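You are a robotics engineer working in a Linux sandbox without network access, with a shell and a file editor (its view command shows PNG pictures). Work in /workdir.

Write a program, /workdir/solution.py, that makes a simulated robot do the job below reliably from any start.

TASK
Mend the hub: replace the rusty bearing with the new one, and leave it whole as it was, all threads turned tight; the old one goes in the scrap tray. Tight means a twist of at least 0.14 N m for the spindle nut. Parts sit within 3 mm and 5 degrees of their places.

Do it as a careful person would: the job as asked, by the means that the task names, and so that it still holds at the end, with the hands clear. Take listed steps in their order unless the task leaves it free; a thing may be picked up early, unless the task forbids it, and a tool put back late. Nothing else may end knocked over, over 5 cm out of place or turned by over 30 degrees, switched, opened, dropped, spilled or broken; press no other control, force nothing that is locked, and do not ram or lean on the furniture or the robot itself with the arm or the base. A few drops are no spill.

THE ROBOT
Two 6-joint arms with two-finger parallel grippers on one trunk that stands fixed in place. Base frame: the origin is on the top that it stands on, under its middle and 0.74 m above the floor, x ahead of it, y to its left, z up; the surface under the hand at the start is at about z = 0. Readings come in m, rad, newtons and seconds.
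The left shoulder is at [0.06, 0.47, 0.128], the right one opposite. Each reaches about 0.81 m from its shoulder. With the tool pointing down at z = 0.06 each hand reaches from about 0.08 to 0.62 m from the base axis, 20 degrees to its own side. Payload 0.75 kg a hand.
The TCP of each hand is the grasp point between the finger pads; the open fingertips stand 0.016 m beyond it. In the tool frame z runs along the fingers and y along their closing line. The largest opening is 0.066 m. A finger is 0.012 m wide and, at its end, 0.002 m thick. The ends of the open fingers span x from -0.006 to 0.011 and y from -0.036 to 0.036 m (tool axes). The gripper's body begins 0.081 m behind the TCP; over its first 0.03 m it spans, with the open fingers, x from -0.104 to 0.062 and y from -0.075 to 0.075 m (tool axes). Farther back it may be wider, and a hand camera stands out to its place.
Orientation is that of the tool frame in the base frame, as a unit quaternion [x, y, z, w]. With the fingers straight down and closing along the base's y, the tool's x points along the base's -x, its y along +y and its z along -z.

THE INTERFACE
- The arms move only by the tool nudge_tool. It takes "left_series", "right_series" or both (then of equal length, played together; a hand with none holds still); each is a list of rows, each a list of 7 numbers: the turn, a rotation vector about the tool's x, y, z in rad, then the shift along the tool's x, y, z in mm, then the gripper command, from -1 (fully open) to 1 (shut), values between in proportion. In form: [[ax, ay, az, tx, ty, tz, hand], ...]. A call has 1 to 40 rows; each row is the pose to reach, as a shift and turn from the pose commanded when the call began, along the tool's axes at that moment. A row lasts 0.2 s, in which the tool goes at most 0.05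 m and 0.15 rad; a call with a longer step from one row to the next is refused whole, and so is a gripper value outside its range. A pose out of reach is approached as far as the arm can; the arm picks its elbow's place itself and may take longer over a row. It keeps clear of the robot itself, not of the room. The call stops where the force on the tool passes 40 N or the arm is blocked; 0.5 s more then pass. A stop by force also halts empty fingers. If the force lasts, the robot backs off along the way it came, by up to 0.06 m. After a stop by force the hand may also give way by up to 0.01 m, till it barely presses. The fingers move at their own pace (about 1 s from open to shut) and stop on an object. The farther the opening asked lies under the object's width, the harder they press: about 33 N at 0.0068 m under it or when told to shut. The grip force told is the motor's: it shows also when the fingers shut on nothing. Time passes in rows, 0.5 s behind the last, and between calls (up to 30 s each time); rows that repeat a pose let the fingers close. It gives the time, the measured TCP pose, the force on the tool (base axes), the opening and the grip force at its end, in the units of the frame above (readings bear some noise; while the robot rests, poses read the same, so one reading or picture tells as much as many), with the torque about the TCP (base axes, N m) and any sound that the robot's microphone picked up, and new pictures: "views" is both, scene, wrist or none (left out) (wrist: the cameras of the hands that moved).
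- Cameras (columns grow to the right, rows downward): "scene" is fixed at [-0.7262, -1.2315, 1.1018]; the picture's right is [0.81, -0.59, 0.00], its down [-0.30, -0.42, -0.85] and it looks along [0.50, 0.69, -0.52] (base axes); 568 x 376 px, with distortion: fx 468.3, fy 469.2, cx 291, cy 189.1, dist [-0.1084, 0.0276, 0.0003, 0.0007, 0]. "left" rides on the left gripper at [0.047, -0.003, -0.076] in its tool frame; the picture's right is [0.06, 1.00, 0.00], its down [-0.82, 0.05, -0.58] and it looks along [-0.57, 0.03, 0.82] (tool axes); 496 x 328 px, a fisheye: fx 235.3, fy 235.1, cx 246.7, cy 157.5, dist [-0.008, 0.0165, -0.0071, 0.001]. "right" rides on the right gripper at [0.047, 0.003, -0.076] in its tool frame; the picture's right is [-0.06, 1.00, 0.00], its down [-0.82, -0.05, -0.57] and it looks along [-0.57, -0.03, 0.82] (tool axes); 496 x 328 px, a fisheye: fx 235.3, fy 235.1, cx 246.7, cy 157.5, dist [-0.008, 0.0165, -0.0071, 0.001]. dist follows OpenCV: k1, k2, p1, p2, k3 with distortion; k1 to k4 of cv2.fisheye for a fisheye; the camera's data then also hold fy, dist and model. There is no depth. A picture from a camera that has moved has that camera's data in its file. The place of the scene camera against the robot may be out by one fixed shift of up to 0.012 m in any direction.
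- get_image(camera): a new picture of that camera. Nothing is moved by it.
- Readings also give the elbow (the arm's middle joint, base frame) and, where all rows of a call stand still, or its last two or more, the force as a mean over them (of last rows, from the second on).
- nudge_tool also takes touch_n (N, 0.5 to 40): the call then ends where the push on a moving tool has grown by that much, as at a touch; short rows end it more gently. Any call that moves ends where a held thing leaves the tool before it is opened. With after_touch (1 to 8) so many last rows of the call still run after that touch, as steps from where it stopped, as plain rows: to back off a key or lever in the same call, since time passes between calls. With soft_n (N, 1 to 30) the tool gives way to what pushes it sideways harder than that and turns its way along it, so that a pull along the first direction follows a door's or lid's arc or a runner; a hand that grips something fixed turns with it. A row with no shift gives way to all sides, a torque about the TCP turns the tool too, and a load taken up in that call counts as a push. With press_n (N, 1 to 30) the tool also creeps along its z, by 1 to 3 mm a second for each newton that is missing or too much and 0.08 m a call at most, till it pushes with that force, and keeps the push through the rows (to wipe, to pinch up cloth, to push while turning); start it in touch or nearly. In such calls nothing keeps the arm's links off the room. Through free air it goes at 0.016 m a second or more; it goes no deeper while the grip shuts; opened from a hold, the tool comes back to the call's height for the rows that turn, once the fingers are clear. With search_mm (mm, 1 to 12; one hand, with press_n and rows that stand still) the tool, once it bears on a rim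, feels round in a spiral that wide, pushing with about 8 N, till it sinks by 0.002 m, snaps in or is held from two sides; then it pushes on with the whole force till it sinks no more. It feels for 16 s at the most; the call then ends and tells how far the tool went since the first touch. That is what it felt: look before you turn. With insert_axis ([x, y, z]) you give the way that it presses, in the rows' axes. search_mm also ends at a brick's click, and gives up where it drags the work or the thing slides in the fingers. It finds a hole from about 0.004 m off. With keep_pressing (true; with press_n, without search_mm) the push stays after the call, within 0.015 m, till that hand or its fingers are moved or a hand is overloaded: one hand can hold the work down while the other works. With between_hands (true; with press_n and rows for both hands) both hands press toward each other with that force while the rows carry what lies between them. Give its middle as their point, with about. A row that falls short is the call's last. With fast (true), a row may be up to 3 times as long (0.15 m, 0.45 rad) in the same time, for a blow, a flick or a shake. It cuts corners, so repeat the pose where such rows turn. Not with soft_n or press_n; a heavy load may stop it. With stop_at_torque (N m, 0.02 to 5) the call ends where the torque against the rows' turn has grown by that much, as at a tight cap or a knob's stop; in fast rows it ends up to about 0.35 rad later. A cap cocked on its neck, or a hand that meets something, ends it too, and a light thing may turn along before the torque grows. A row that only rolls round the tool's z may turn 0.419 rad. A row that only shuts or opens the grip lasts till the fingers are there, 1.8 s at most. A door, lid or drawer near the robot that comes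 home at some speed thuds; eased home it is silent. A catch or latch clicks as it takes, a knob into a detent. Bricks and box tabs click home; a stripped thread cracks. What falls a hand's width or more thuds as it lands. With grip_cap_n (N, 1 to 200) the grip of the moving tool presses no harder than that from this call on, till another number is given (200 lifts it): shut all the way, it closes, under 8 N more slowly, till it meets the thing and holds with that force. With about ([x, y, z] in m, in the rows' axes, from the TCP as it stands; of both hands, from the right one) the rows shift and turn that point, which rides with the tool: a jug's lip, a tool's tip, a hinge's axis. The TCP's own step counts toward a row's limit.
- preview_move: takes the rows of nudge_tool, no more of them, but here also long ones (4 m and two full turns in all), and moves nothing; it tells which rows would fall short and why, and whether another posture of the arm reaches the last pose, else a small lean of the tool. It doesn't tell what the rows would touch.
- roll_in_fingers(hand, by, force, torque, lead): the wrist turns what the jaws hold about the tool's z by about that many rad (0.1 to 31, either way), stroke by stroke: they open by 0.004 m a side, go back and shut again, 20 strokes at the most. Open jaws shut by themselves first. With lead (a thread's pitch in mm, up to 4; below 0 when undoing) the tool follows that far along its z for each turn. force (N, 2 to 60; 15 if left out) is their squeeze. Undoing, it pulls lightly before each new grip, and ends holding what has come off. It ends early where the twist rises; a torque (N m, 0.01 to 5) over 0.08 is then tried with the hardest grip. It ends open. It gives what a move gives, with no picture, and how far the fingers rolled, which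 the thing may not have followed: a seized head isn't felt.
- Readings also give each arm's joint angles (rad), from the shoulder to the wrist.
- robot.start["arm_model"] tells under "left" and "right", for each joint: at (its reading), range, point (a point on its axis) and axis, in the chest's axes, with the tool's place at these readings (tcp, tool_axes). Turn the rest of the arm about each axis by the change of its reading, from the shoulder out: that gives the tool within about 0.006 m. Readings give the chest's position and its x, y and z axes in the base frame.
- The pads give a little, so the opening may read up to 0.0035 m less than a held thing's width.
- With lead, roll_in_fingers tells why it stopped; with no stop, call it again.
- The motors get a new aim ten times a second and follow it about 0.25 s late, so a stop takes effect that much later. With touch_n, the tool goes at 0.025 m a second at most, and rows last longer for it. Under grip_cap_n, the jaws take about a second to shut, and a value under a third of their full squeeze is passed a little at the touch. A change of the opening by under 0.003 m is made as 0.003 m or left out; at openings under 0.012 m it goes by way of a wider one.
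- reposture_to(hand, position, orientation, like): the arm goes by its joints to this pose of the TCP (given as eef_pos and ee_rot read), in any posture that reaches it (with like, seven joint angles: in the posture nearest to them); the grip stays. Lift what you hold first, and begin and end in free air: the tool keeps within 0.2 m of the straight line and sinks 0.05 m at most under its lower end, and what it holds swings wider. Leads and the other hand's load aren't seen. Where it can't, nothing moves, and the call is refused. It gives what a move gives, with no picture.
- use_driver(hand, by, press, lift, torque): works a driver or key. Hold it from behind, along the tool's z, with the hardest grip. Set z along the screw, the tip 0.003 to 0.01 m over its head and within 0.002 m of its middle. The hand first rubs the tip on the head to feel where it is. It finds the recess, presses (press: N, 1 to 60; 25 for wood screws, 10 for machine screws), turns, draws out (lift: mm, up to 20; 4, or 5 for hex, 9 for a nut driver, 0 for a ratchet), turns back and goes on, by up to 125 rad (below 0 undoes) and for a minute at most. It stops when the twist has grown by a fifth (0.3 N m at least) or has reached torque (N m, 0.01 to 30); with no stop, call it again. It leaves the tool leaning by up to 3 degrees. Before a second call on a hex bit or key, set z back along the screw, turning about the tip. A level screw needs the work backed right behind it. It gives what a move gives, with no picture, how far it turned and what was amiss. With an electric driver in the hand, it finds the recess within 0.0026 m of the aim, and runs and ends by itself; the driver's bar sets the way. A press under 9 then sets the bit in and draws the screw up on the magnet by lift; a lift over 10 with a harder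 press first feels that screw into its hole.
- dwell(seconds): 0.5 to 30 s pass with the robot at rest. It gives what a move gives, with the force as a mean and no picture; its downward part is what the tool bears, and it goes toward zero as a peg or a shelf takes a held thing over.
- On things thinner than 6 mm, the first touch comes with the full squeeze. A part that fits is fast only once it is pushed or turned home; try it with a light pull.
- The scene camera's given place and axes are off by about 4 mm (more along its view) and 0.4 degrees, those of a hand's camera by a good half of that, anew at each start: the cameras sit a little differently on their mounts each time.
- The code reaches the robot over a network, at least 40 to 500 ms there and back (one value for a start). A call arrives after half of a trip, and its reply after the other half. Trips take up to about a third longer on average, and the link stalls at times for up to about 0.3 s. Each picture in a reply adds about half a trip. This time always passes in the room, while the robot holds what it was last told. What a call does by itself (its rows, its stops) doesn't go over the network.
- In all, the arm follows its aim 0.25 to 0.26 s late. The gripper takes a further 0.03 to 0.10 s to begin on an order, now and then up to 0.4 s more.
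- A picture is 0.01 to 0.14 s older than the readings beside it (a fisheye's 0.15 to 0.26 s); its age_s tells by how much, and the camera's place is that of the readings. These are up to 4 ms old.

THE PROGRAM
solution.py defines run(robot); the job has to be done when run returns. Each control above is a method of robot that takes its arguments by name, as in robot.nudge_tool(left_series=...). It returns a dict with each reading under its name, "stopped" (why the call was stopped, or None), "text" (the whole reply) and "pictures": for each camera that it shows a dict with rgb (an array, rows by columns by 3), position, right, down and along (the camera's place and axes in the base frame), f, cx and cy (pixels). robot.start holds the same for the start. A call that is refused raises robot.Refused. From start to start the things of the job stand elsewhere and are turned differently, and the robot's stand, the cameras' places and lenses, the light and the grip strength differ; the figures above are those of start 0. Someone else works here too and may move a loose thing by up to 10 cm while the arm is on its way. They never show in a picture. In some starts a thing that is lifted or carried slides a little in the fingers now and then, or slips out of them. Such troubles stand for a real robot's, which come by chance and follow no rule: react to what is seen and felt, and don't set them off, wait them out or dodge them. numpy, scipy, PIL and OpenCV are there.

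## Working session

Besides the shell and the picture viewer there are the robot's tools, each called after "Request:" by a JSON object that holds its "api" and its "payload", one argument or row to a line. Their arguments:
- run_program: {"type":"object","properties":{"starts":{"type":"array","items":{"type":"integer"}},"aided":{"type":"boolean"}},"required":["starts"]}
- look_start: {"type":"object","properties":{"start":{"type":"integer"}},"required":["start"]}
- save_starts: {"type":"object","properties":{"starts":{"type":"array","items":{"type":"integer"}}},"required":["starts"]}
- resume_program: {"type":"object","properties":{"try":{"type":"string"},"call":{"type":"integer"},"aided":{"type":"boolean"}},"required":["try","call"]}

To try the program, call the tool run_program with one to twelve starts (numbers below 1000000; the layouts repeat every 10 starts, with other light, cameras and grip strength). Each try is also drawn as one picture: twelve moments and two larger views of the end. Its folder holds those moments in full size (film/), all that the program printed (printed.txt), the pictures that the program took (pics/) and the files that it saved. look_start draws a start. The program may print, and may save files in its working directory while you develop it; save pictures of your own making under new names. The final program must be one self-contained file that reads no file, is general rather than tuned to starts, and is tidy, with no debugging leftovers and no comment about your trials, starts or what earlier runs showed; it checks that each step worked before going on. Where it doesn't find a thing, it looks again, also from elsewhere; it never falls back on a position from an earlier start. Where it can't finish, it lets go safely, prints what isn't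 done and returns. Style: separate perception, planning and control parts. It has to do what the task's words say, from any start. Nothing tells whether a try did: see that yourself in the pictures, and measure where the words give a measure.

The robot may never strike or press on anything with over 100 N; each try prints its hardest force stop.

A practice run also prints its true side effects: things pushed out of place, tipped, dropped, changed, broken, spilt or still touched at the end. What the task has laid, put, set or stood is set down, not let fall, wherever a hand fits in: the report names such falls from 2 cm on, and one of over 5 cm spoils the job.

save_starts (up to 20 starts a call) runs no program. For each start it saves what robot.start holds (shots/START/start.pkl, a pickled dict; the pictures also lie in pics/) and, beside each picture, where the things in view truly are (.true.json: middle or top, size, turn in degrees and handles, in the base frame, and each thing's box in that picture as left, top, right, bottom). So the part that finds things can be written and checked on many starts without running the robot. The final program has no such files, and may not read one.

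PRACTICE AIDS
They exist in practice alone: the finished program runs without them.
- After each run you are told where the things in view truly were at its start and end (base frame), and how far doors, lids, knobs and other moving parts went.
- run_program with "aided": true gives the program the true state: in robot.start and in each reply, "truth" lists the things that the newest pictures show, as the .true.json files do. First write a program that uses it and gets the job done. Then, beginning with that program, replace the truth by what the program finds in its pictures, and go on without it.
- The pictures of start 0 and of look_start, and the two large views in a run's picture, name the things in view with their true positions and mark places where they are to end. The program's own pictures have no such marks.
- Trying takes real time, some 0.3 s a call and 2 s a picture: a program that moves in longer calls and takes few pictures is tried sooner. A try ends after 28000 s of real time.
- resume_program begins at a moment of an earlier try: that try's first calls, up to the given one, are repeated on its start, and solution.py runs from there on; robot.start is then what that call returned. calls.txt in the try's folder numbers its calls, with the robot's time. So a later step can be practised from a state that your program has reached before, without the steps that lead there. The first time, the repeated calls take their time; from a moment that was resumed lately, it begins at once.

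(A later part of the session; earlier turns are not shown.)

```bash
cd /workdir && cat src/10_view.py | sed -n 1,249p; ls runs | tail -20; ls dev
```

```text
# -------------------------------------------------------------- perception

WOOD = np.array([0.24, 0.33], np.float32)


def sample(image, pixels):
    """Bilinear values of an image at an array of (column, row) places."""
    flat = np.asarray(pixels, np.float32).reshape(-1, 2)
    rows = np.resize(flat, (-(-len(flat) // 1024), 1024, 2))
    values = cv2.remap(image, rows, None, cv2.INTER_LINEAR)
    values = values.reshape(rows.shape[0] * 1024, -1)[:len(flat)]
    return values.reshape(np.shape(pixels)[:-1] + image.shape[2:])


def camera_of(picture):
    axes = np.array([picture["right"], picture["down"], picture["along"]], float).T
    return Pose(np.array(picture["position"], float), Rotation.from_matrix(axes).as_matrix())


class View:
    """One picture with its camera, its edges and its colours."""

    def __init__(self, picture, camera=None):
        self.camera = camera or camera_of(picture)
        self.focal = np.array([picture["f"], picture.get("fy", picture["f"])])
        self.middle = np.array([picture["cx"], picture["cy"]])
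        self.lens = np.array(picture["dist"], float)
        self.fisheye = picture["model"] == "fisheye"
        rgb = cv2.GaussianBlur(np.asarray(picture["rgb"], np.float32), (0, 0), 0.8)
        self.bright = rgb.mean(axis=2)
        logs = np.log(cv2.GaussianBlur(rgb, (0, 0), 0.8) + 6)
        self.chroma = logs[..., :2] - logs[..., 1:]
        lit = (rgb.max(axis=2) > 6).astype(np.uint8)
        self.usable = cv2.erode(lit, np.ones((5, 5))).astype(np.float32)
        self.usable[[0, 1, -2, -1]] = self.usable[:, [0, 1, -2, -1]] = 0
        self._find_edges(rgb)

    @cached_property
    def tint(self):
        """Each pixel's colour against that of the wooden bench top in this picture."""
        woody = (np.abs(self.chroma - WOOD) < [0.14, 0.16]).all(axis=2) & (self.usable > 0)
        return self.chroma - (np.median(self.chroma[woody], axis=0) if woody.sum() > 500 else WOOD)

    def _find_edges(self, rgb):
        dx, dy = (cv2.Scharr(rgb, -1, *order) / 32 for order in ((1, 0), (0, 1)))
        xx, xy, yy = ((a * b).mean(axis=2) for a, b in ((dx, dx), (dx, dy), (dy, dy)))
        self.tensor = np.dstack([xx + yy, xx - yy, 2 * xy])
        grain = np.percentile(np.sqrt(xx + yy)[self.usable > 0], 30)
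        self.faint = 1.5 * grain + 0.012 * cv2.GaussianBlur(self.bright, (0, 0), 3) + 0.3
        self.edges = self.tensor[..., 1:] / (xx + yy + self.faint ** 2)[..., None]

    def _distort(self, radius):
        k = self.lens if self.fisheye else [*self.lens[:2], 0, 0]
        square = radius * radius
        return 1 + square * (k[0] + square * (k[1] + square * (k[2] + square * k[3])))

    def project(self, points):
        local = (points - self.camera.place) @ self.camera.axes
        side = np.hypot(local[..., 0], local[..., 1]) + 1e-12
        angle = np.minimum(np.arctan2(side, local[..., 2]), 1.45)
        radius = angle if self.fisheye else np.tan(angle)
        scale = radius * self._distort(radius) / side
        return local[..., :2] * scale[..., None] * self.focal + self.middle

    def rays(self, pixels):
        offset = (np.asarray(pixels, float) - self.middle) / self.focal
        seen = np.linalg.norm(offset, axis=-1, keepdims=True) + 1e-12
        radius = seen
        for _ in range(8):
            radius = seen / self._distort(radius)
        angle = radius if self.fisheye else np.arctan(radius)
        local = np.concatenate([offset / seen * np.sin(angle), np.cos(angle)], axis=-1)
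        return local @ self.camera.axes.T

    def on_level(self, pixels, z):
        rays = self.rays(pixels)
        reach = (z - self.camera.place[2]) / np.minimum(rays[..., 2:], -1e-3)
        return self.camera.place + rays * reach

    def hide(self, outline):
        """Leave out the part of the picture that a closed outline in space covers."""
        steps = np.linspace(0, 1, 8, endpoint=False)[:, None, None]
        dense = outline + steps * (np.roll(outline, -1, axis=0) - outline)
        pixels = np.round(self.project(dense.transpose(1, 0, 2).reshape(-1, 3))).astype(np.int32)
        cv2.fillPoly(self.usable, [pixels], 0)
        cv2.polylines(self.usable, [pixels], True, 0, 4)

    def hide_edges(self, shape, pose):
        """Leave out the edges of a known thing, so that they are not taken for those of another."""
        points, tangents = shape.seen_from((self.camera.place - pose.place) @ pose.axes)
        ends = self.project(pose.apply(points[:, None] + [[-0.0014], [0.0014]] * tangents[:, None]))
        cv2.polylines(self.usable, np.round(8 * ends).astype(np.int32), False, 0, 2, shift=3)

    def hide_post(self, place, radius, height):
        ends = np.array([at_height(place, 0.0), at_height(place, height)])
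        width = 2 * radius * self.focal[0] / norm(ends[1] - self.camera.place)
        cv2.line(self.usable, *np.round(self.project(ends)).astype(int).tolist(), 0, int(width) + 2)


@dataclass
class Shape:
    """The edges of a thing as points with tangents, its round walls, and the tubes that hide them.

    Round its z, a wall is (radius, z) at both ends, and a tube (inner, outer, foot, top).
    """
    points: np.ndarray
    tangents: np.ndarray
    tubes: tuple = ()
    walls: tuple = ()
    period: float = 0.0

    @staticmethod
    def of(*outlines, tubes=(), walls=(), period=0.0):
        return Shape(*(np.vstack(part) for part in zip(*outlines)), tuple(tubes), tuple(walls), period)

    def seen_from(self, eye):
        """The edge points that an eye sees, and their tangents."""
        outlines = [(self.points, self.tangents)] + [edge for wall in self.walls for edge in silhouette(wall, eye)]
        points, tangents = (np.vstack(part) for part in zip(*outlines))
        rays = (eye - points) / np.linalg.norm(eye - points, axis=1, keepdims=True)
        rise = np.where(np.abs(rays[:, 2]) < 1e-6, 1e-6, rays[:, 2])
        nearest = -(points * rays)[:, :2].sum(axis=1) / ((rays * rays)[:, :2].sum(axis=1) + 1e-12)
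        seen = np.ones(len(points), bool)
        for inner, outer, foot, top in self.tubes:
            low, high = np.sort([(foot + 0.0002 - points[:, 2]) / rise, (top - 0.0002 - points[:, 2]) / rise], axis=0)
            low = np.maximum(low, 0.0006)
            radii = [np.linalg.norm((points + rays * t[:, None])[:, :2], axis=1)
                     for t in (np.clip(nearest, low, high), low, high)]
            seen &= ~((high > low) & (radii[0] < outer) & (np.maximum(*radii[1:]) > inner))
        return points[seen], tangents[seen]


def circle(radius, z, middle=(0.0, 0.0), count=None):
    count = count or int(np.clip(2400 * radius, 14, 110))
    angle = np.linspace(0, 2 * np.pi, count, endpoint=False)
    x, y = np.cos(angle), np.sin(angle)
    return (np.column_stack([middle[0] + radius * x, middle[1] + radius * y, np.full(count, z)]),
            np.column_stack([-y, x, np.zeros(count)]))


def line(start, end, count):
    start, end = np.array(start, float), np.array(end, float)
    steps = (np.arange(count)[:, None] + 0.5) / count
    return start + steps * (end - start), np.tile((end - start) / norm(end - start), (count, 1))


def polygon(sides, radius, z, count, phase=0.0):
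    corners = [radius * heading(phase + 2 * np.pi * k / sides) + z * UP for k in range(sides + 1)]
    return [line(a, b, count) for a, b in zip(corners, corners[1:])]


def silhouette(wall, eye):
    """The two lines along which an eye sees a round wall end."""
    (wide, foot), (narrow, top) = wall
    radius, distance = wide + (narrow - wide) * (eye[2] - foot) / (top - foot), norm(eye[:2])
    if abs(radius) >= distance:
        return []
    sides = [heading(bearing_of(eye) + way * np.arccos(radius / distance)) for way in (-1, 1)]
    count = int(np.ceil(500 * (top - foot) * distance / norm(eye)))
    return [line(wide * side + foot * UP, narrow * side + top * UP, count) for side in sides]


def outline_in(view, shape, pose):
    """The visible edge points of a shape: in space, in the picture, and their normals there."""
    points, tangents = shape.seen_from((view.camera.place - pose.place) @ pose.axes)
    points = pose.apply(points)
    pixels = view.project(points)
    along = view.project(points + 1e-4 * tangents @ pose.axes.T) - pixels
    along /= np.linalg.norm(along, axis=1, keepdims=True) + 1e-12
    return points, pixels, np.column_stack([-along[:, 1], along[:, 0]])


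def doubled(normals):
    return np.column_stack([normals[:, 0] ** 2 - normals[:, 1] ** 2, 2 * normals[:, 0] * normals[:, 1]])


def match_shifts(view, shape, pose, shifts):
    """How well the shape lies on the picture's edges after each of the shifts."""
    points, _, normals = outline_in(view, shape, pose)
    pixels = view.project(points + shifts[:, None])
    usable = sample(view.usable, pixels)
    agreement = (sample(view.edges, pixels) * doubled(normals)).sum(axis=2)
    return (agreement * usable).sum(axis=1) / (0.7 * usable.sum(axis=1) + 0.3 * len(points) + 1e-9)


def nearest_edges(view, pixels, normals, reach):
    """For each point, the offset of the best edge along its normal, and that edge's weight."""
    offsets = np.arange(-reach - 0.5, reach + 0.75, 0.5)
    tensor = sample(view.tensor, pixels[:, None] + offsets[:, None] * normals[:, None])
    agreement = (tensor[..., 1:] * doubled(normals)[:, None]).sum(axis=2)
    strength = np.sqrt(np.maximum(agreement, 0))
    before, here, after = strength[:, :-2], strength[:, 1:-1], strength[:, 2:]
    clear = (here ** 2 / (tensor[:, 1:-1, 0] + sample(view.faint, pixels)[:, None] ** 2 + 1e-9))
    merit = clear * (here >= before) * (here > after)
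    best = np.argmax(merit * here ** 0.3 * np.exp(-0.7 * (offsets[1:-1] / reach) ** 2), axis=1)
    pick = np.arange(len(pixels)), best
    bend = np.minimum(before[pick] - 2 * here[pick] + after[pick], -1e-6)
    offset = offsets[1:-1][best] + np.clip(0.25 * (before[pick] - after[pick]) / bend, -0.3, 0.3)
    return offset, merit[pick] * (sample(view.usable, pixels) > 0.99)


def refine(view, shape, pose, spread, prior=None):
    """Pull a pose onto the nearest edges; spread is the doubt in its shift and turn."""
    prior = prior or pose
    stiffness = 1 / np.maximum(spread, 1e-7) ** 2
    for reach in (3.0, 2.5, 2.0, 1.5, 1.5, 1.5):
        points, pixels, normals = outline_in(view, shape, pose)
        offset, weight = nearest_edges(view, pixels, normals, reach)
        slopes = np.column_stack([((view.project(points + 1e-5 * axis) - pixels) * normals).sum(axis=1)
                                  for axis in np.eye(3)]) / 1e-5
        jacobian = np.hstack([slopes, np.cross(points - pose.place, slopes)])
        drift = np.r_[pose.place - prior.place, turn_vector(pose.axes @ prior.axes.T)]
        step = np.zeros(6)
        for _ in range(3):
            trust = 0.5 * weight / (1 + ((offset - jacobian @ step) / (0.35 * reach)) ** 2) ** 2
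            step = np.linalg.solve((jacobian.T * trust) @ jacobian + np.diag(stiffness),
                                   jacobian.T @ (trust * offset) - stiffness * drift)
        pose = Pose(pose.place + step[:3], turn(step[3:]) @ pose.axes)
    _, pixels, normals = outline_in(view, shape, pose)
    offset, weight = nearest_edges(view, pixels, normals, 2.0)
    usable = sample(view.usable, pixels) > 0.99
    support = (weight * np.exp(-0.5 * (offset / 0.8) ** 2)).sum()
    return replace(pose, score=float(support / (0.8 * usable.sum() + 0.2 * len(usable) + 1e-9)))


def search(view, shape, guess, radius, depth, count=4):
    """The best rough poses within radius of a guess and within depth of its height."""
    sight = guess.apply(shape.points.mean(axis=0)) - view.camera.place
    pitch = max(1.6 * norm(sight) / view.focal[0], radius / 32)
    across = np.arange(-np.ceil(radius / pitch), np.ceil(radius / pitch) + 1) * pitch
    grid = np.stack(np.meshgrid(across, across, [0.0]), axis=-1).reshape(len(across), -1, 3)
    size = np.linalg.norm(shape.points[:, :2], axis=1).max()
    rise = min(pitch * abs(sight[2]) / size, 0.006)
    found = []
    for z in np.arange(-np.floor(depth / rise), np.floor(depth / rise) + 1) * rise:
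        shifts = grid + sight * z / sight[2]
        scores = match_shifts(view, shape, guess, shifts.reshape(-1, 3)).reshape(grid.shape[:2])
        peaks = scores >= cv2.dilate(scores, np.ones((5, 5)))
        found += zip(scores[peaks], shifts[peaks])
    found.sort(key=lambda entry: -entry[0])
    return [Pose(guess.place + shift, guess.axes, score) for score, shift in found[:count]]


def best_spin(view, shape, pose, spin):
    """The pose turned about its own axis by up to spin, so that the shape matches best."""
    poses = [replace(pose, axes=pose.axes @ turn(angle * UP)) for angle in np.arange(-spin, spin, 0.025)]
    return max(poses, key=lambda spun: match_shifts(view, shape, spun, np.zeros((1, 3)))[0])
061_start35
061_start38
061_start39
063_start29
063_start39
063_start43
063_start44
063_start45
063_start46
063_start47
063_start48
063_start51
063_start52
064_start47
065_start47
066_start47
067_start0
067_start1
067_start2
067_start4
base.py
build.py
camlib.py
e1.py
e10.py
e11.py
e12.py
e13.py
e14.py
e15.py
e16.py
e17.py
e18.py
e19.py
e2.py
e20.py
e21.py
e22.py
e3.py
e4.py
e5.py
e6.py
e7.py
e8.py
e9.py
exp.py
kin.py
last.sh
mk.sh
model.py
mont.py
roll.py
s1.py
s2.py
s3.py
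s4.py
sab.py
sub.py
trace.py
two.py
vlib.py
```

```bash
cd /workdir && cat dev/build.py dev/exp.py | head -150; ls runs/067_start0
```

```text
"""build.py [final | dev [LAST] | resume RUN STEP [LAST]]"""
import sys,glob,base64,zlib,re
src=''.join(open(f).read() for f in sorted(glob.glob('/workdir/src/*.py'))); a=sys.argv[1:]
if a[0]!='final':
    resume=None; last=int(a[1]) if a[0]=='dev' and len(a)>1 else int(a[3]) if len(a)>3 else 99
    if a[0]=='resume':
        resume=base64.b64encode(zlib.compress(open(f'/workdir/runs/{a[1]}/state_{int(a[2]):02d}.pkl','rb').read())).decode()
        print([l for l in open(f'/workdir/runs/{a[1]}/trace.txt') if l.startswith(f'=== step {a[2]} ')])
    src+=open('/workdir/dev/trace.py').read()+open('/workdir/dev/sab.py').read()+f'\nRESUME={resume!r}\nLAST={last}\n'
    import os,pickle
    sab=eval(os.environ.get('SAB','{}')); keys={}
    for s,v in sab.items():
        if s=='*': keys[s]=v; continue
        S=pickle.load(open(f'/workdir/shots/{s}/start.pkl','rb')); keys['%.3f'%S['left_eef_pos'][1]+'%.3f'%S['right_eef_pos'][2]]=v
    src+=f'SAB={keys!r}\n'
open('/workdir/solution.py','w').write(src); compile(src,'s','exec'); print('built',len(src.split('\n')),'lines')
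import dis,builtins,types
g={'__name__':'x'}; plain=''.join(open(f).read() for f in sorted(glob.glob('/workdir/src/*.py'))); code=compile(plain,'s','exec'); exec(code,g)
def walk(c):
    yield c
    for k in c.co_consts:
        if isinstance(k,types.CodeType): yield from walk(k)
used={i.argval for c in walk(code) for i in dis.get_instructions(c) if i.opname in('LOAD_GLOBAL','LOAD_NAME')}
attrs={i.argval for c in walk(code) for i in dis.get_instructions(c) if i.opname in('LOAD_ATTR','LOAD_METHOD')}
glob_={i.argval for c in walk(code) for i in dis.get_instructions(c) if i.opname=='LOAD_GLOBAL'}
print('undefined',[n for n in glob_ if n not in g and not hasattr(builtins,n)],'unused',[n for n in g if n not in used and not n.startswith('__') and n!='run'],
  [f'{k}.{n}' for k,c in g.items() if isinstance(c,type) and c.__module__=='x' for n in vars(c) if not n.startswith('__') and n not in attrs],
  'long',[i+1 for i,l in enumerate(plain.split('\n')) if len(l)>120])
"""exp.py RUN STEP FILE : program = src + trace + FILE (defines exp(job)); job state from step STEP, arms re-read from robot.start"""
import sys,glob,base64,zlib
src=''.join(open(f).read() for f in sorted(glob.glob('/workdir/src/*.py'))); a=sys.argv[1:]
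resume=base64.b64encode(zlib.compress(open(f'/workdir/runs/{a[0]}/state_{int(a[1]):02d}.pkl','rb').read())).decode()
src+=open('/workdir/dev/trace.py').read()+f'\nRESUME={resume!r}\nLAST=99\n'+open(a[2]).read()+'''
def truth(*words,cam='scene'):
    p=D.spy.get_image(camera=cam)
    for t in p.get('truth',[]):
        if 'centre' in t and any(w in t['name'] for w in words): both('   T',t['name'],t['centre'],'tilt',t['tilt'],'yaw',t['yaw'])
def run(robot):
    D.spy=Spy(robot)
    first,D.calls,job=_U(io.BytesIO(zlib.decompress(base64.b64decode(RESUME)))).load()
    D.job=job
    for a in job.hands:
        a.read(robot.start); a.anchor(); a.jaw=1.0 if robot.start[a.side+'_grasp_force']>10 else float(np.clip(1-2*a.opening/FULL_OPENING,-1,1))
    try: exp(job)
    except Exception: both('=== CRASH',traceback.format_exc()[-300:])
    pickle.dump(D.log,open('fits.pkl','wb'))
'''
open('/workdir/solution.py','w').write(src); compile(src,'s','exec')
calls.txt
film
film.png
fits.pkl
pics
printed.txt
solution.py
state_00.pkl
state_01.pkl
state_02.pkl
state_03.pkl
state_04.pkl
state_05.pkl
state_06.pkl
state_07.pkl
state_08.pkl
state_09.pkl
state_10.pkl
state_11.pkl
state_12.pkl
state_13.pkl
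state_14.pkl
state_15.pkl
state_16.pkl
state_17.pkl
state_18.pkl
state_19.pkl
trace.txt
```

```bash
cd /workdir && cat dev/trace.py | head -120; grep -n "=== step\|Mishap\|SAB" runs/067_start0/trace.txt | tail -30
```

```text
# ===== development tracing (not part of the final program) =====
import pickle, io, base64, zlib, traceback, functools, json
np.set_printoptions(precision=4, suppress=True, linewidth=220)
class D:
    calls=0; looks=0; truth={}; job=None; last=None; log=[]; depth=0; pic=None; wrench=[]
def mm(v): return np.round(np.asarray(v)*1000,1)
LOG=open('trace.txt','w',buffering=1)
def say(*a): print('%4d'%D.calls,' '*D.depth,*a,file=LOG)
def both(*a): print(*a); print(*a,file=LOG)
D.known={}
def watch():
    for n,t in D.truth.items():
        o=D.known.get(n)
        if o is None or norm(np.subtract(t['centre'],o['centre']))>0.0015 or abs(t['tilt']-o['tilt'])>2 or ('hub' in n or 'tray' in n) and abs(wrap(t['yaw']-o['yaw'],360))>1.5:
            if o is not None: say('W',n,t['centre'],'tilt',t['tilt'],'yaw',t['yaw'],'was',o['centre'],o['yaw'])
            D.known[n]=t
class Spy:
    def __init__(s,robot): s.robot=robot; s.start=robot.start; s.Refused=robot.Refused
    def __getattr__(s,name):
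        f=getattr(s.robot,name)
        def call(**kw):
            r=f(**kw); D.calls+=1
            if r.get('truth') and r.get('pictures'): D.truth={t['name']:t for t in r['truth'] if 'centre' in t}; watch()
            if r.get('pictures'): D.pic=D.calls
            ex=[l for l in r['text'].split('\n') if not l.startswith(('left','right','chest','time')) and 'stops so' not in l and not l.startswith('stopped') and l.strip()]
            if name!='get_image' and (ex or r['stopped']): say('!!',r['stopped'],*[e[:260] for e in ex])
            return r
        return call
class _P(pickle.Pickler):
    def persistent_id(s,o):
        if isinstance(o,Spy): return 'robot'
        if isinstance(o,type) and globals().get(o.__name__) is o and o.__module__==Pose.__module__: return o.__name__
        if isinstance(o,Part): return [k for k,v in globals().items() if v is o][0]
class _U(pickle.Unpickler):
    def persistent_load(s,k): return D.spy if k=='robot' else globals()[k]
NAMES={'cap':'red grease cap','nut':'spindle nut','washer':'spindle washer','outer bearing':'small outer bearing','hub':'four-stud hub','spacer':'bearing spacer','rusty bearing':'rusty bearing','new bearing':'new bearing'}
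def brief(x):
    if isinstance(x,Pose): return 'P(%s tilt %.1f yaw %.0f s%.2f)'%(mm(x.place),np.degrees(min(x.tilt,np.pi-x.tilt)),np.degrees(x.yaw),x.score)
    if isinstance(x,Part): return x.name
    if isinstance(x,Arm): return x.side
    if isinstance(x,np.ndarray): return str(mm(x).tolist()) if x.size<8 else 'arr'
    if isinstance(x,(float,np.floating)): return '%.4g'%x
    if isinstance(x,(tuple,list)): return '('+' '.join(brief(v) for v in x[:4])+')'
    if isinstance(x,dict): return '{'+' '.join(brief(k)+':'+brief(v) for k,v in x.items())+'}'
    if isinstance(x,(View,Shape,Part)): return ''
    return str(x)
def state(a): return '%s %s off%s F%s Tz%.2f w%.4f'%(a.side[0],mm(a.pose.place),mm(a.pose.place-a.aim.place),a.force.round(0),a.torque[2],a.opening)
def near_truth(p):
    out=[]
    for n,t in D.truth.items():
        foot=np.array(t['centre'])-[0,0,t['size'][2]/2]
        if norm(foot-p.place)<0.022 and 'tray' not in n: out.append('%s d%s t%s y%s'%(n[-12:],mm(p.place-foot),t['tilt'],t['yaw']))
    return ' | '.join(out)
def traced(owner,name,kind):
    f=owner[name] if isinstance(owner,dict) else getattr(owner,name)
    @functools.wraps(f)
    def g(*a,**k):
        if kind=='job': say('>',name,*[brief(x)[:70] for x in a[1:]]); D.depth+=1
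        if kind=='fit': D.fitting=getattr(D,'fitting',0)+1
        c0=D.calls
        try: r=f(*a,**k)
        finally:
            if kind=='job': D.depth-=1
            if kind=='fit': D.fitting-=1
        if kind=='job' and r is not None: say('<',name,brief(r))
        if kind=='arm': say('.',name,'n%d'%(D.calls-c0),brief(r) if r is not None else '',state(a[0]))
        if kind=='both': say('.',name,'n%d'%(D.calls-c0),brief(r) if r is not None else '',*[state(x) for x in D.job.hands])
        if kind=='step' and (len(a[0])>1 or max(norm(x.aim.place-x.pose.place) for x in a[0])<0.06) and a[1]<0.0045: say('  ..',*[state(x) for x in a[0]])
        if kind=='fit' and not D.fitting:
            p=best_of(r) if isinstance(r,list) else r
            if isinstance(p,Pose):
                say('~',name,'pic',D.pic,brief(p),near_truth(p))
                if name=='fit_twice': D.log.append(dict(pic=None,name=name,pics=[v.call for v in a[0]],cameras=[vars(v.camera) for v in a[0]],usables=[np.packbits(v.usable>0) for v in a[0]],pose=vars(p),part=a[1].name,guesses=[vars(g) for g in a[2]],args=a[3:],truth=D.truth.get(NAMES[a[1].name])))
                if isinstance(a[0],View): D.log.append(dict(pic=D.pic,name=name,camera=vars(a[0].camera),pose=vars(p),args=[(vars(x) if isinstance(x,(Pose,Shape)) else x.name if isinstance(x,Part) else x) for x in a[1:] if not isinstance(x,np.ndarray)],usable=np.packbits(a[0].usable>0)))
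        return r
    if isinstance(owner,dict): owner[name]=g
    else: setattr(owner,name,g)
QUIET={'look_for','over_spindle','check_hold','load_height','holds','between_pads','steps','travel','carry','move','grip','places','foot','holding','way_to','lift','nearest','hand_for','attempt','examine_at','free_hands','let_down','clear','stop','release','sight','approach'}
for _c in (Hand,HubCarrier,Scout,Job):
    for _n,_f in list(vars(_c).items()):
        if callable(_f) and not _n.startswith('_') and _n not in QUIET and not _n.endswith('_looks'): traced(_c,_n,'job')
traced(globals(),'find_changes','job'); traced(HubCarrier,'carry','both'); traced(HubCarrier,'lift','both'); traced(HubCarrier,'grip','job'); traced(Planner,'grasp','job')
for _n in('unscrew','spin_hub','hook_on','tighten','screw_on','press_on','slide_on'): traced(globals(),_n,'job')
_print=print
def print(*a,**k):
    if 'file' not in k and str(a[0]).startswith(('Mishap','Not done')): _print('%4d'%D.calls,*a,file=LOG); _print(D.calls,*a)
    else: _print(*a,**k)
for _n in('settle','lower','jaws','roll'): traced(Arm,_n,'arm')
for _n in('fit','fit_hub','fit_fixture','find_capped_hub','find_upright','find_tray','fit_twice','fit_held'): traced(globals(),_n,'fit')
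traced(globals(),'lead_together','step')
_look=Arm.look
def look(self):
    v=_look(self); v.call=D.looks; D.looks+=1; return v
Arm.look=look
def go(job,first):
    try:
        for i,(words,step,part) in enumerate(job.steps()):
            if i<first: continue
            if i>LAST: break
            with open('state_%02d.pkl'%i,'wb') as f: _P(f).dump((i,D.calls,job))
            print('=== step',i,'after call',D.calls,words,file=LOG)
            job.attempt(step,part)
        else: job.stop()
        both('=== finished',D.calls)
    except Trouble as t:
        both('=== TROUBLE',i,D.calls,t); job.stop()
    except Exception: both('=== CRASH',traceback.format_exc())
    finally: pickle.dump(D.log,open('fits.pkl','wb'))
def run(robot):
    D.spy=Spy(robot); first=0
    arm_sabotage(SAB.get('*') or SAB.get(sab_key(robot)),robot)
    if RESUME:
        first,D.calls,job=_U(io.BytesIO(zlib.decompress(base64.b64decode(RESUME)))).load()
    else: job=Job(D.spy)
    if not hasattr(job,'first_yaw'): job.first_yaw=job.bench.places[HUB].yaw
    D.job=job; go(job,first)
23:=== step 3 after call 27 sight the spindle
31:=== step 4 after call 35 take off the cap
60:=== step 5 after call 59 take off the nut
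166:=== step 6 after call 159 take off the washer
199:=== step 7 after call 191 look over the bench
206:=== step 8 after call 201 make room for the hub
208:=== step 9 after call 201 lift off the hub
262:=== step 10 after call 258 sight the bare spindle
274:=== step 11 after call 281 take off the spacer
294:   SAB 297 spacer left hand [ 59.9  63.2 169.7] -> ([-20.0, 189.0, 14.0], 0)
295: 297 Mishap: the left arm was stopped on its way: SAB.
309:=== step 12 after call 319 scrap the rusty bearing
346:=== step 13 after call 354 fit the new bearing
372:   SAB 379 new bearing right hand [ -0.2   1.8 155.1] -> ([-0.0, -2.0, 53.0], 0)
373: 379 Mishap: the right arm was stopped: SAB.
425:=== step 14 after call 433 fit the spacer
451:   SAB 457 spacer left hand [  0.2  -0.3 155.6] -> ([-0.0, -2.0, 75.0], 0)
452: 457 Mishap: the left arm was stopped: SAB.
527:=== step 15 after call 521 put back the hub
593:=== step 16 after call 590 fit the outer bearing
601:=== step 17 after call 595 fit the washer
631:   SAB 623 washer left hand [ -0.6   2.8 146. ] -> ([-0.0, -2.0, 108.0], 0)
632: 623 Mishap: the left arm was stopped on its way: SAB.
688:=== step 18 after call 671 fit the nut
807:=== step 19 after call 790 fit the cap
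829:   SAB 809 cap left hand [ 35.7  61.4 173.5] -> ([281.0, 406.0, 24.0], 99)
830: 809 Mishap: the left arm was stopped on its way: SAB.
882: 896 Mishap: the fingers do not find the cap.
935: 985 Mishap: the fingers do not find the cap.
987:1073 Mishap: the fingers do not find the cap.
```

```bash
cd /workdir && sed -n 828,990p runs/067_start0/trace.txt | cut -c1-200 | awk 'NR<60 || NR>130'
```

```text
 809     W red grease cap [0.421, 0.458, 0.024] tilt 99 yaw -177.0 was [0.21, 0.173, 0.036] 11.0
   SAB 809 cap left hand [ 35.7  61.4 173.5] -> ([281.0, 406.0, 24.0], 99)
 809 Mishap: the left arm was stopped on its way: SAB.
 809  > recover cap
 811   > locate cap
 811    > survey
 815     W red grease cap [0.411, 0.458, 0.024] tilt 99 yaw -177.0 was [0.421, 0.458, 0.024] -177.0
 821    < survey (   )
 821    ~ find_upright pic 821 P([0. 0. 0.] tilt 0.0 yaw 0 s0.00) 
 821    > find_changes (   ) cap arr
 821    < find_changes ([400.0, 495.0, 0.0] [215.0, 140.0, 0.0])
 821    > examine cap (P([400. 495.   0.] tilt 0.0 yaw 0 s0.00) P([382.7 495.   27. ] tilt 8 0.02 0.012
 821    > examine cap (P([215. 140.   0.] tilt 0.0 yaw 0 s0.00) P([197.7 140.   27. ] tilt 8 0.02 0.012
 825     . settle n1  l [194.3 147.7  89.4] off[ 0.   0.2 -0.1] F[ 2. -2.  5.] Tz-0.05 w0.0660
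 830     . settle n1  l [236.1 133.7  92.3] off[0.4 1.1 2.8] F[ 0. -1.  6.] Tz-0.05 w0.0660
 831     ~ fit_twice pic 831 P([196.  153.   25.3] tilt 81.3 yaw 88 s-0.30) 
 831    < examine P([196.  153.   25.3] tilt 81.3 yaw 88 s-0.30)
 831    > examine cap (P([140.1  51.9 107. ] tilt 0.0 yaw 0 s0.00) P([136.7  51.9 111.3] til 0.01 0.005
 835     . settle n1  l [132.7  29.8 223. ] off[-0.2 -1.3 -0.6] F[-3. 16. -8.] Tz0.01 w0.0660
 840     . settle n1  l [147.1  72.6 224.7] off[-0.2 -0.1  1.1] F[-0. -1. -6.] Tz0.04 w0.0660
 841     ~ fit_twice pic 841 P([138.3  53.4 107.4] tilt 0.8 yaw 0 s-0.21) uter bearing d[-1.7  3.4 17.4] t0 y-98.0 | indle washer d[-1.7  4.4  0.9] t0 y116.0 | spindle nut d[-1.7  3.4 -2.6] t0 y99.0
 841    < examine P([138.3  53.4 107.4] tilt 0.8 yaw 0 s-0.21)
 841    > see_seat left cap
 845     . settle n1  l [139.4  48.8 177.7] off[-1.2 -0.7 -0.3] F[  2. -11.   2.] Tz0.03 w0.0660
 846     ~ fit pic 846 P([139.7  53.6 106.3] tilt 0.2 yaw -0 s0.46) uter bearing d[-0.3  3.6 16.3] t0 y-98.0 | indle washer d[-0.3  4.6 -0.2] t0 y116.0 | spindle nut d[-0.3  3.6 -3.7] t0 y99.0
 846    < see_seat P([139.7  53.6 106.3] tilt 0.2 yaw -0 s0.46)
 846    > examine cap (P([186.1  52.5  72. ] tilt 0.0 yaw 0 s0.00) P([168.9  52.5  99. ] til 0.02 0.012
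 850     . settle n1  l [180.7  73.5 160.8] off[ 1.  -0.1 -0.7] F[-5. 12. -5.] Tz0.03 w0.0660
 855     . settle n1  l [192.4  31.4 160.8] off[-0.1 -0.1 -0.7] F[  4. -13.   1.] Tz-0.03 w0.0660
 856     ~ fit_twice pic 856 P([179.5  62.5  95.6] tilt 81.3 yaw -25 s-0.40) 
 856    < examine P([179.5  62.5  95.6] tilt 81.3 yaw -25 s-0.40)
 856    > examine cap (P([139.5  97.9  72. ] tilt 0.0 yaw 0 s0.00) P([122.3  97.9  99. ] til 0.02 0.012
 860     . settle n1  l [117.4  99.4 161.6] off[-0.1  0.4  0.1] F[-1. -1. -8.] Tz0.02 w0.0660
 865     . settle n1  l [162.6  96.4 162. ] off[ 1.1 -0.4  0.5] F[-2.  9. -3.] Tz0.03 w0.0660
 866     ~ fit_twice pic 866 P([153.4  69.6  98.5] tilt 80.4 yaw -81 s-0.38) 
 866    < examine P([153.4  69.6  98.5] tilt 80.4 yaw -81 s-0.38)
 866    > examine cap (P([94.1 51.3 72. ] tilt 0.0 yaw 0 s0.00) P([76.9 51.3 99. ] tilt 80.9 0.02 0.012
 870     . settle n1  l [101.2  29.5 162.1] off[-0.3 -1.1  0.6] F[-2. 13. -4.] Tz0.02 w0.0660
 875     . settle n1  l [ 86.6  72.3 161.8] off[-0.1  0.2  0.3] F[  2. -14.   1.] Tz-0.06 w0.0660
 876     ~ fit_twice pic 876 P([91.2 64.3 98.3] tilt 80.5 yaw -27 s-0.30) 
 876    < examine P([91.2 64.3 98.3] tilt 80.5 yaw -27 s-0.30)
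 876    > examine cap (P([140.7   5.9  72. ] tilt 0.0 yaw 0 s0.00) P([123.4   5.9  99. ] til 0.02 0.012
 880     . settle n1  l [123.5  -7.8 161.9] off[-0.3  0.4  0.4] F[-3. 16. -6.] Tz0.00 w0.0660
 885     . settle n1  l [156.6  20.8 162.1] off[-1.   0.8  0.6] F[-1.  2.  2.] Tz0.00 w0.0660
 886     ~ fit_twice pic 886 P([125.6  16.  100.6] tilt 80.7 yaw 88 s-0.31) 
 886    < examine P([125.6  16.  100.6] tilt 80.7 yaw 88 s-0.31)
 886  > mount cap
 886   > fetch cap
 886    > take cap
 886     > reach_seat cap
 894      . settle n5  l [140.6  49.  163.9] off[-0.3 -0.4  0. ] F[ 2. -1.  5.] Tz-0.04 w0.0660
 895      . settle n1  l [140.6  49.9 134.9] off[0.  0.4 0.9] F[ 0. -2.  6.] Tz-0.03 w0.0660
 895     < reach_seat P([140.1  51.9 107. ] tilt 0.0 yaw 0 s0.00)
 896     . jaws n1  l [140.7  49.3 134.4] off[ 0.1 -0.2  0.4] F[ 1. -1.  9.] Tz-0.02 w0.0318
 896 Mishap: the fingers do not find the cap.
 896  > recover cap
 898   . jaws n1  l [140.7  49.3 134.5] off[0.  0.  0.1] F[-0. -2.  0.] Tz0.04 w0.0378
 900   > locate cap
 900    > examine cap (P([140.1  51.9 107. ] tilt 0.0 yaw 0 s0.00) P([136.7  51.9 111.3] til 0.01 0.005
1024    < examine P([224.  113.9  28. ] tilt 81.0 yaw 1 s-0.15)
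1024    > examine cap (P([186.1  52.5  72. ] tilt 0.0 yaw 0 s0.00) P([168.9  52.5  99. ] til 0.02 0.012
1028     . settle n1  l [179.7  72.8 161.3] off[-0.  -0.8 -0.2] F[ 1. -5. -3.] Tz0.01 w0.0660
1033     . settle n1  l [192.1  32.1 161.2] off[-0.4  0.6 -0.3] F[-5. 15. -5.] Tz0.00 w0.0660
1034     ~ fit_twice pic 1034 P([164.1  58.1 100.8] tilt 81.3 yaw -106 s-0.39) 
1034    < examine P([164.1  58.1 100.8] tilt 81.3 yaw -106 s-0.39)
1034    > examine cap (P([139.5  97.9  72. ] tilt 0.0 yaw 0 s0.00) P([122.3  97.9  99. ] til 0.02 0.012
1038     . settle n1  l [117.4  99.3 161.2] off[-0.1  0.3 -0.3] F[ 1. -1. -7.] Tz-0.02 w0.0660
1043     . settle n1  l [162.8  97.  161.1] off[ 1.3  0.2 -0.4] F[-3. 11. -4.] Tz0.02 w0.0660
1044     ~ fit_twice pic 1044 P([178.9 118.4 100.3] tilt 81.1 yaw 10 s-0.31) 
1044    < examine P([178.9 118.4 100.3] tilt 81.1 yaw 10 s-0.31)
1044    > examine cap (P([94.1 51.3 72. ] tilt 0.0 yaw 0 s0.00) P([76.9 51.3 99. ] tilt 80.9 0.02 0.012
1048     . settle n1  l [101.7  29.7 161.3] off[ 0.2 -0.9 -0.2] F[-1. 14. -5.] Tz-0.03 w0.0660
1053     . settle n1  l [ 86.3  72.5 160.9] off[-0.4  0.4 -0.6] F[-0.  5. -1.] Tz0.01 w0.0660
1054     ~ fit_twice pic 1054 P([ 80.1  40.  100.9] tilt 80.5 yaw -170 s-0.51) 
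1054    < examine P([ 80.1  40.  100.9] tilt 80.5 yaw -170 s-0.51)
1054    > examine cap (P([140.7   5.9  72. ] tilt 0.0 yaw 0 s0.00) P([123.4   5.9  99. ] til 0.02 0.012
1058     . settle n1  l [123.5  -8.2 162.1] off[-0.3 -0.   0.6] F[-3. 17. -6.] Tz0.06 w0.0660
1063     . settle n1  l [157.5  18.8 161.7] off[-0.1 -1.2  0.2] F[-2. 12. -3.] Tz0.01 w0.0660
1064     ~ fit_twice pic 1064 P([126.2  15.8 100.4] tilt 80.6 yaw 89 s-0.32) 
1064    < examine P([126.2  15.8 100.4] tilt 80.6 yaw 89 s-0.32)
1064  > mount cap
1064   > fetch cap
1064    > take cap
1064     > reach_seat cap
1071      . settle n4  l [140.6  49.5 164.6] off[0.2 0.  0.9] F[ 1. -1.  5.] Tz0.03 w0.0660
1072      . settle n1  l [140.4  50.1 134.1] off[-0.2  0.6  0.1] F[ 0. -2.  5.] Tz-0.01 w0.0660
1072     < reach_seat P([140.1  51.9 107. ] tilt 0.0 yaw 0 s0.00)
1073     . jaws n1  l [140.5  50.6 132.4] off[-0.1  1.1 -1.6] F[-1.  2.  6.] Tz0.01 w0.0318
1073 Mishap: the fingers do not find the cap.
=== TROUBLE 19 1073 no more tries
1075  . jaws n1  l [140.5  50.6 132.5] off[0.  0.  0.1] F[ 0. -2. -1.] Tz-0.01 w0.0378
1077  > give_up
```

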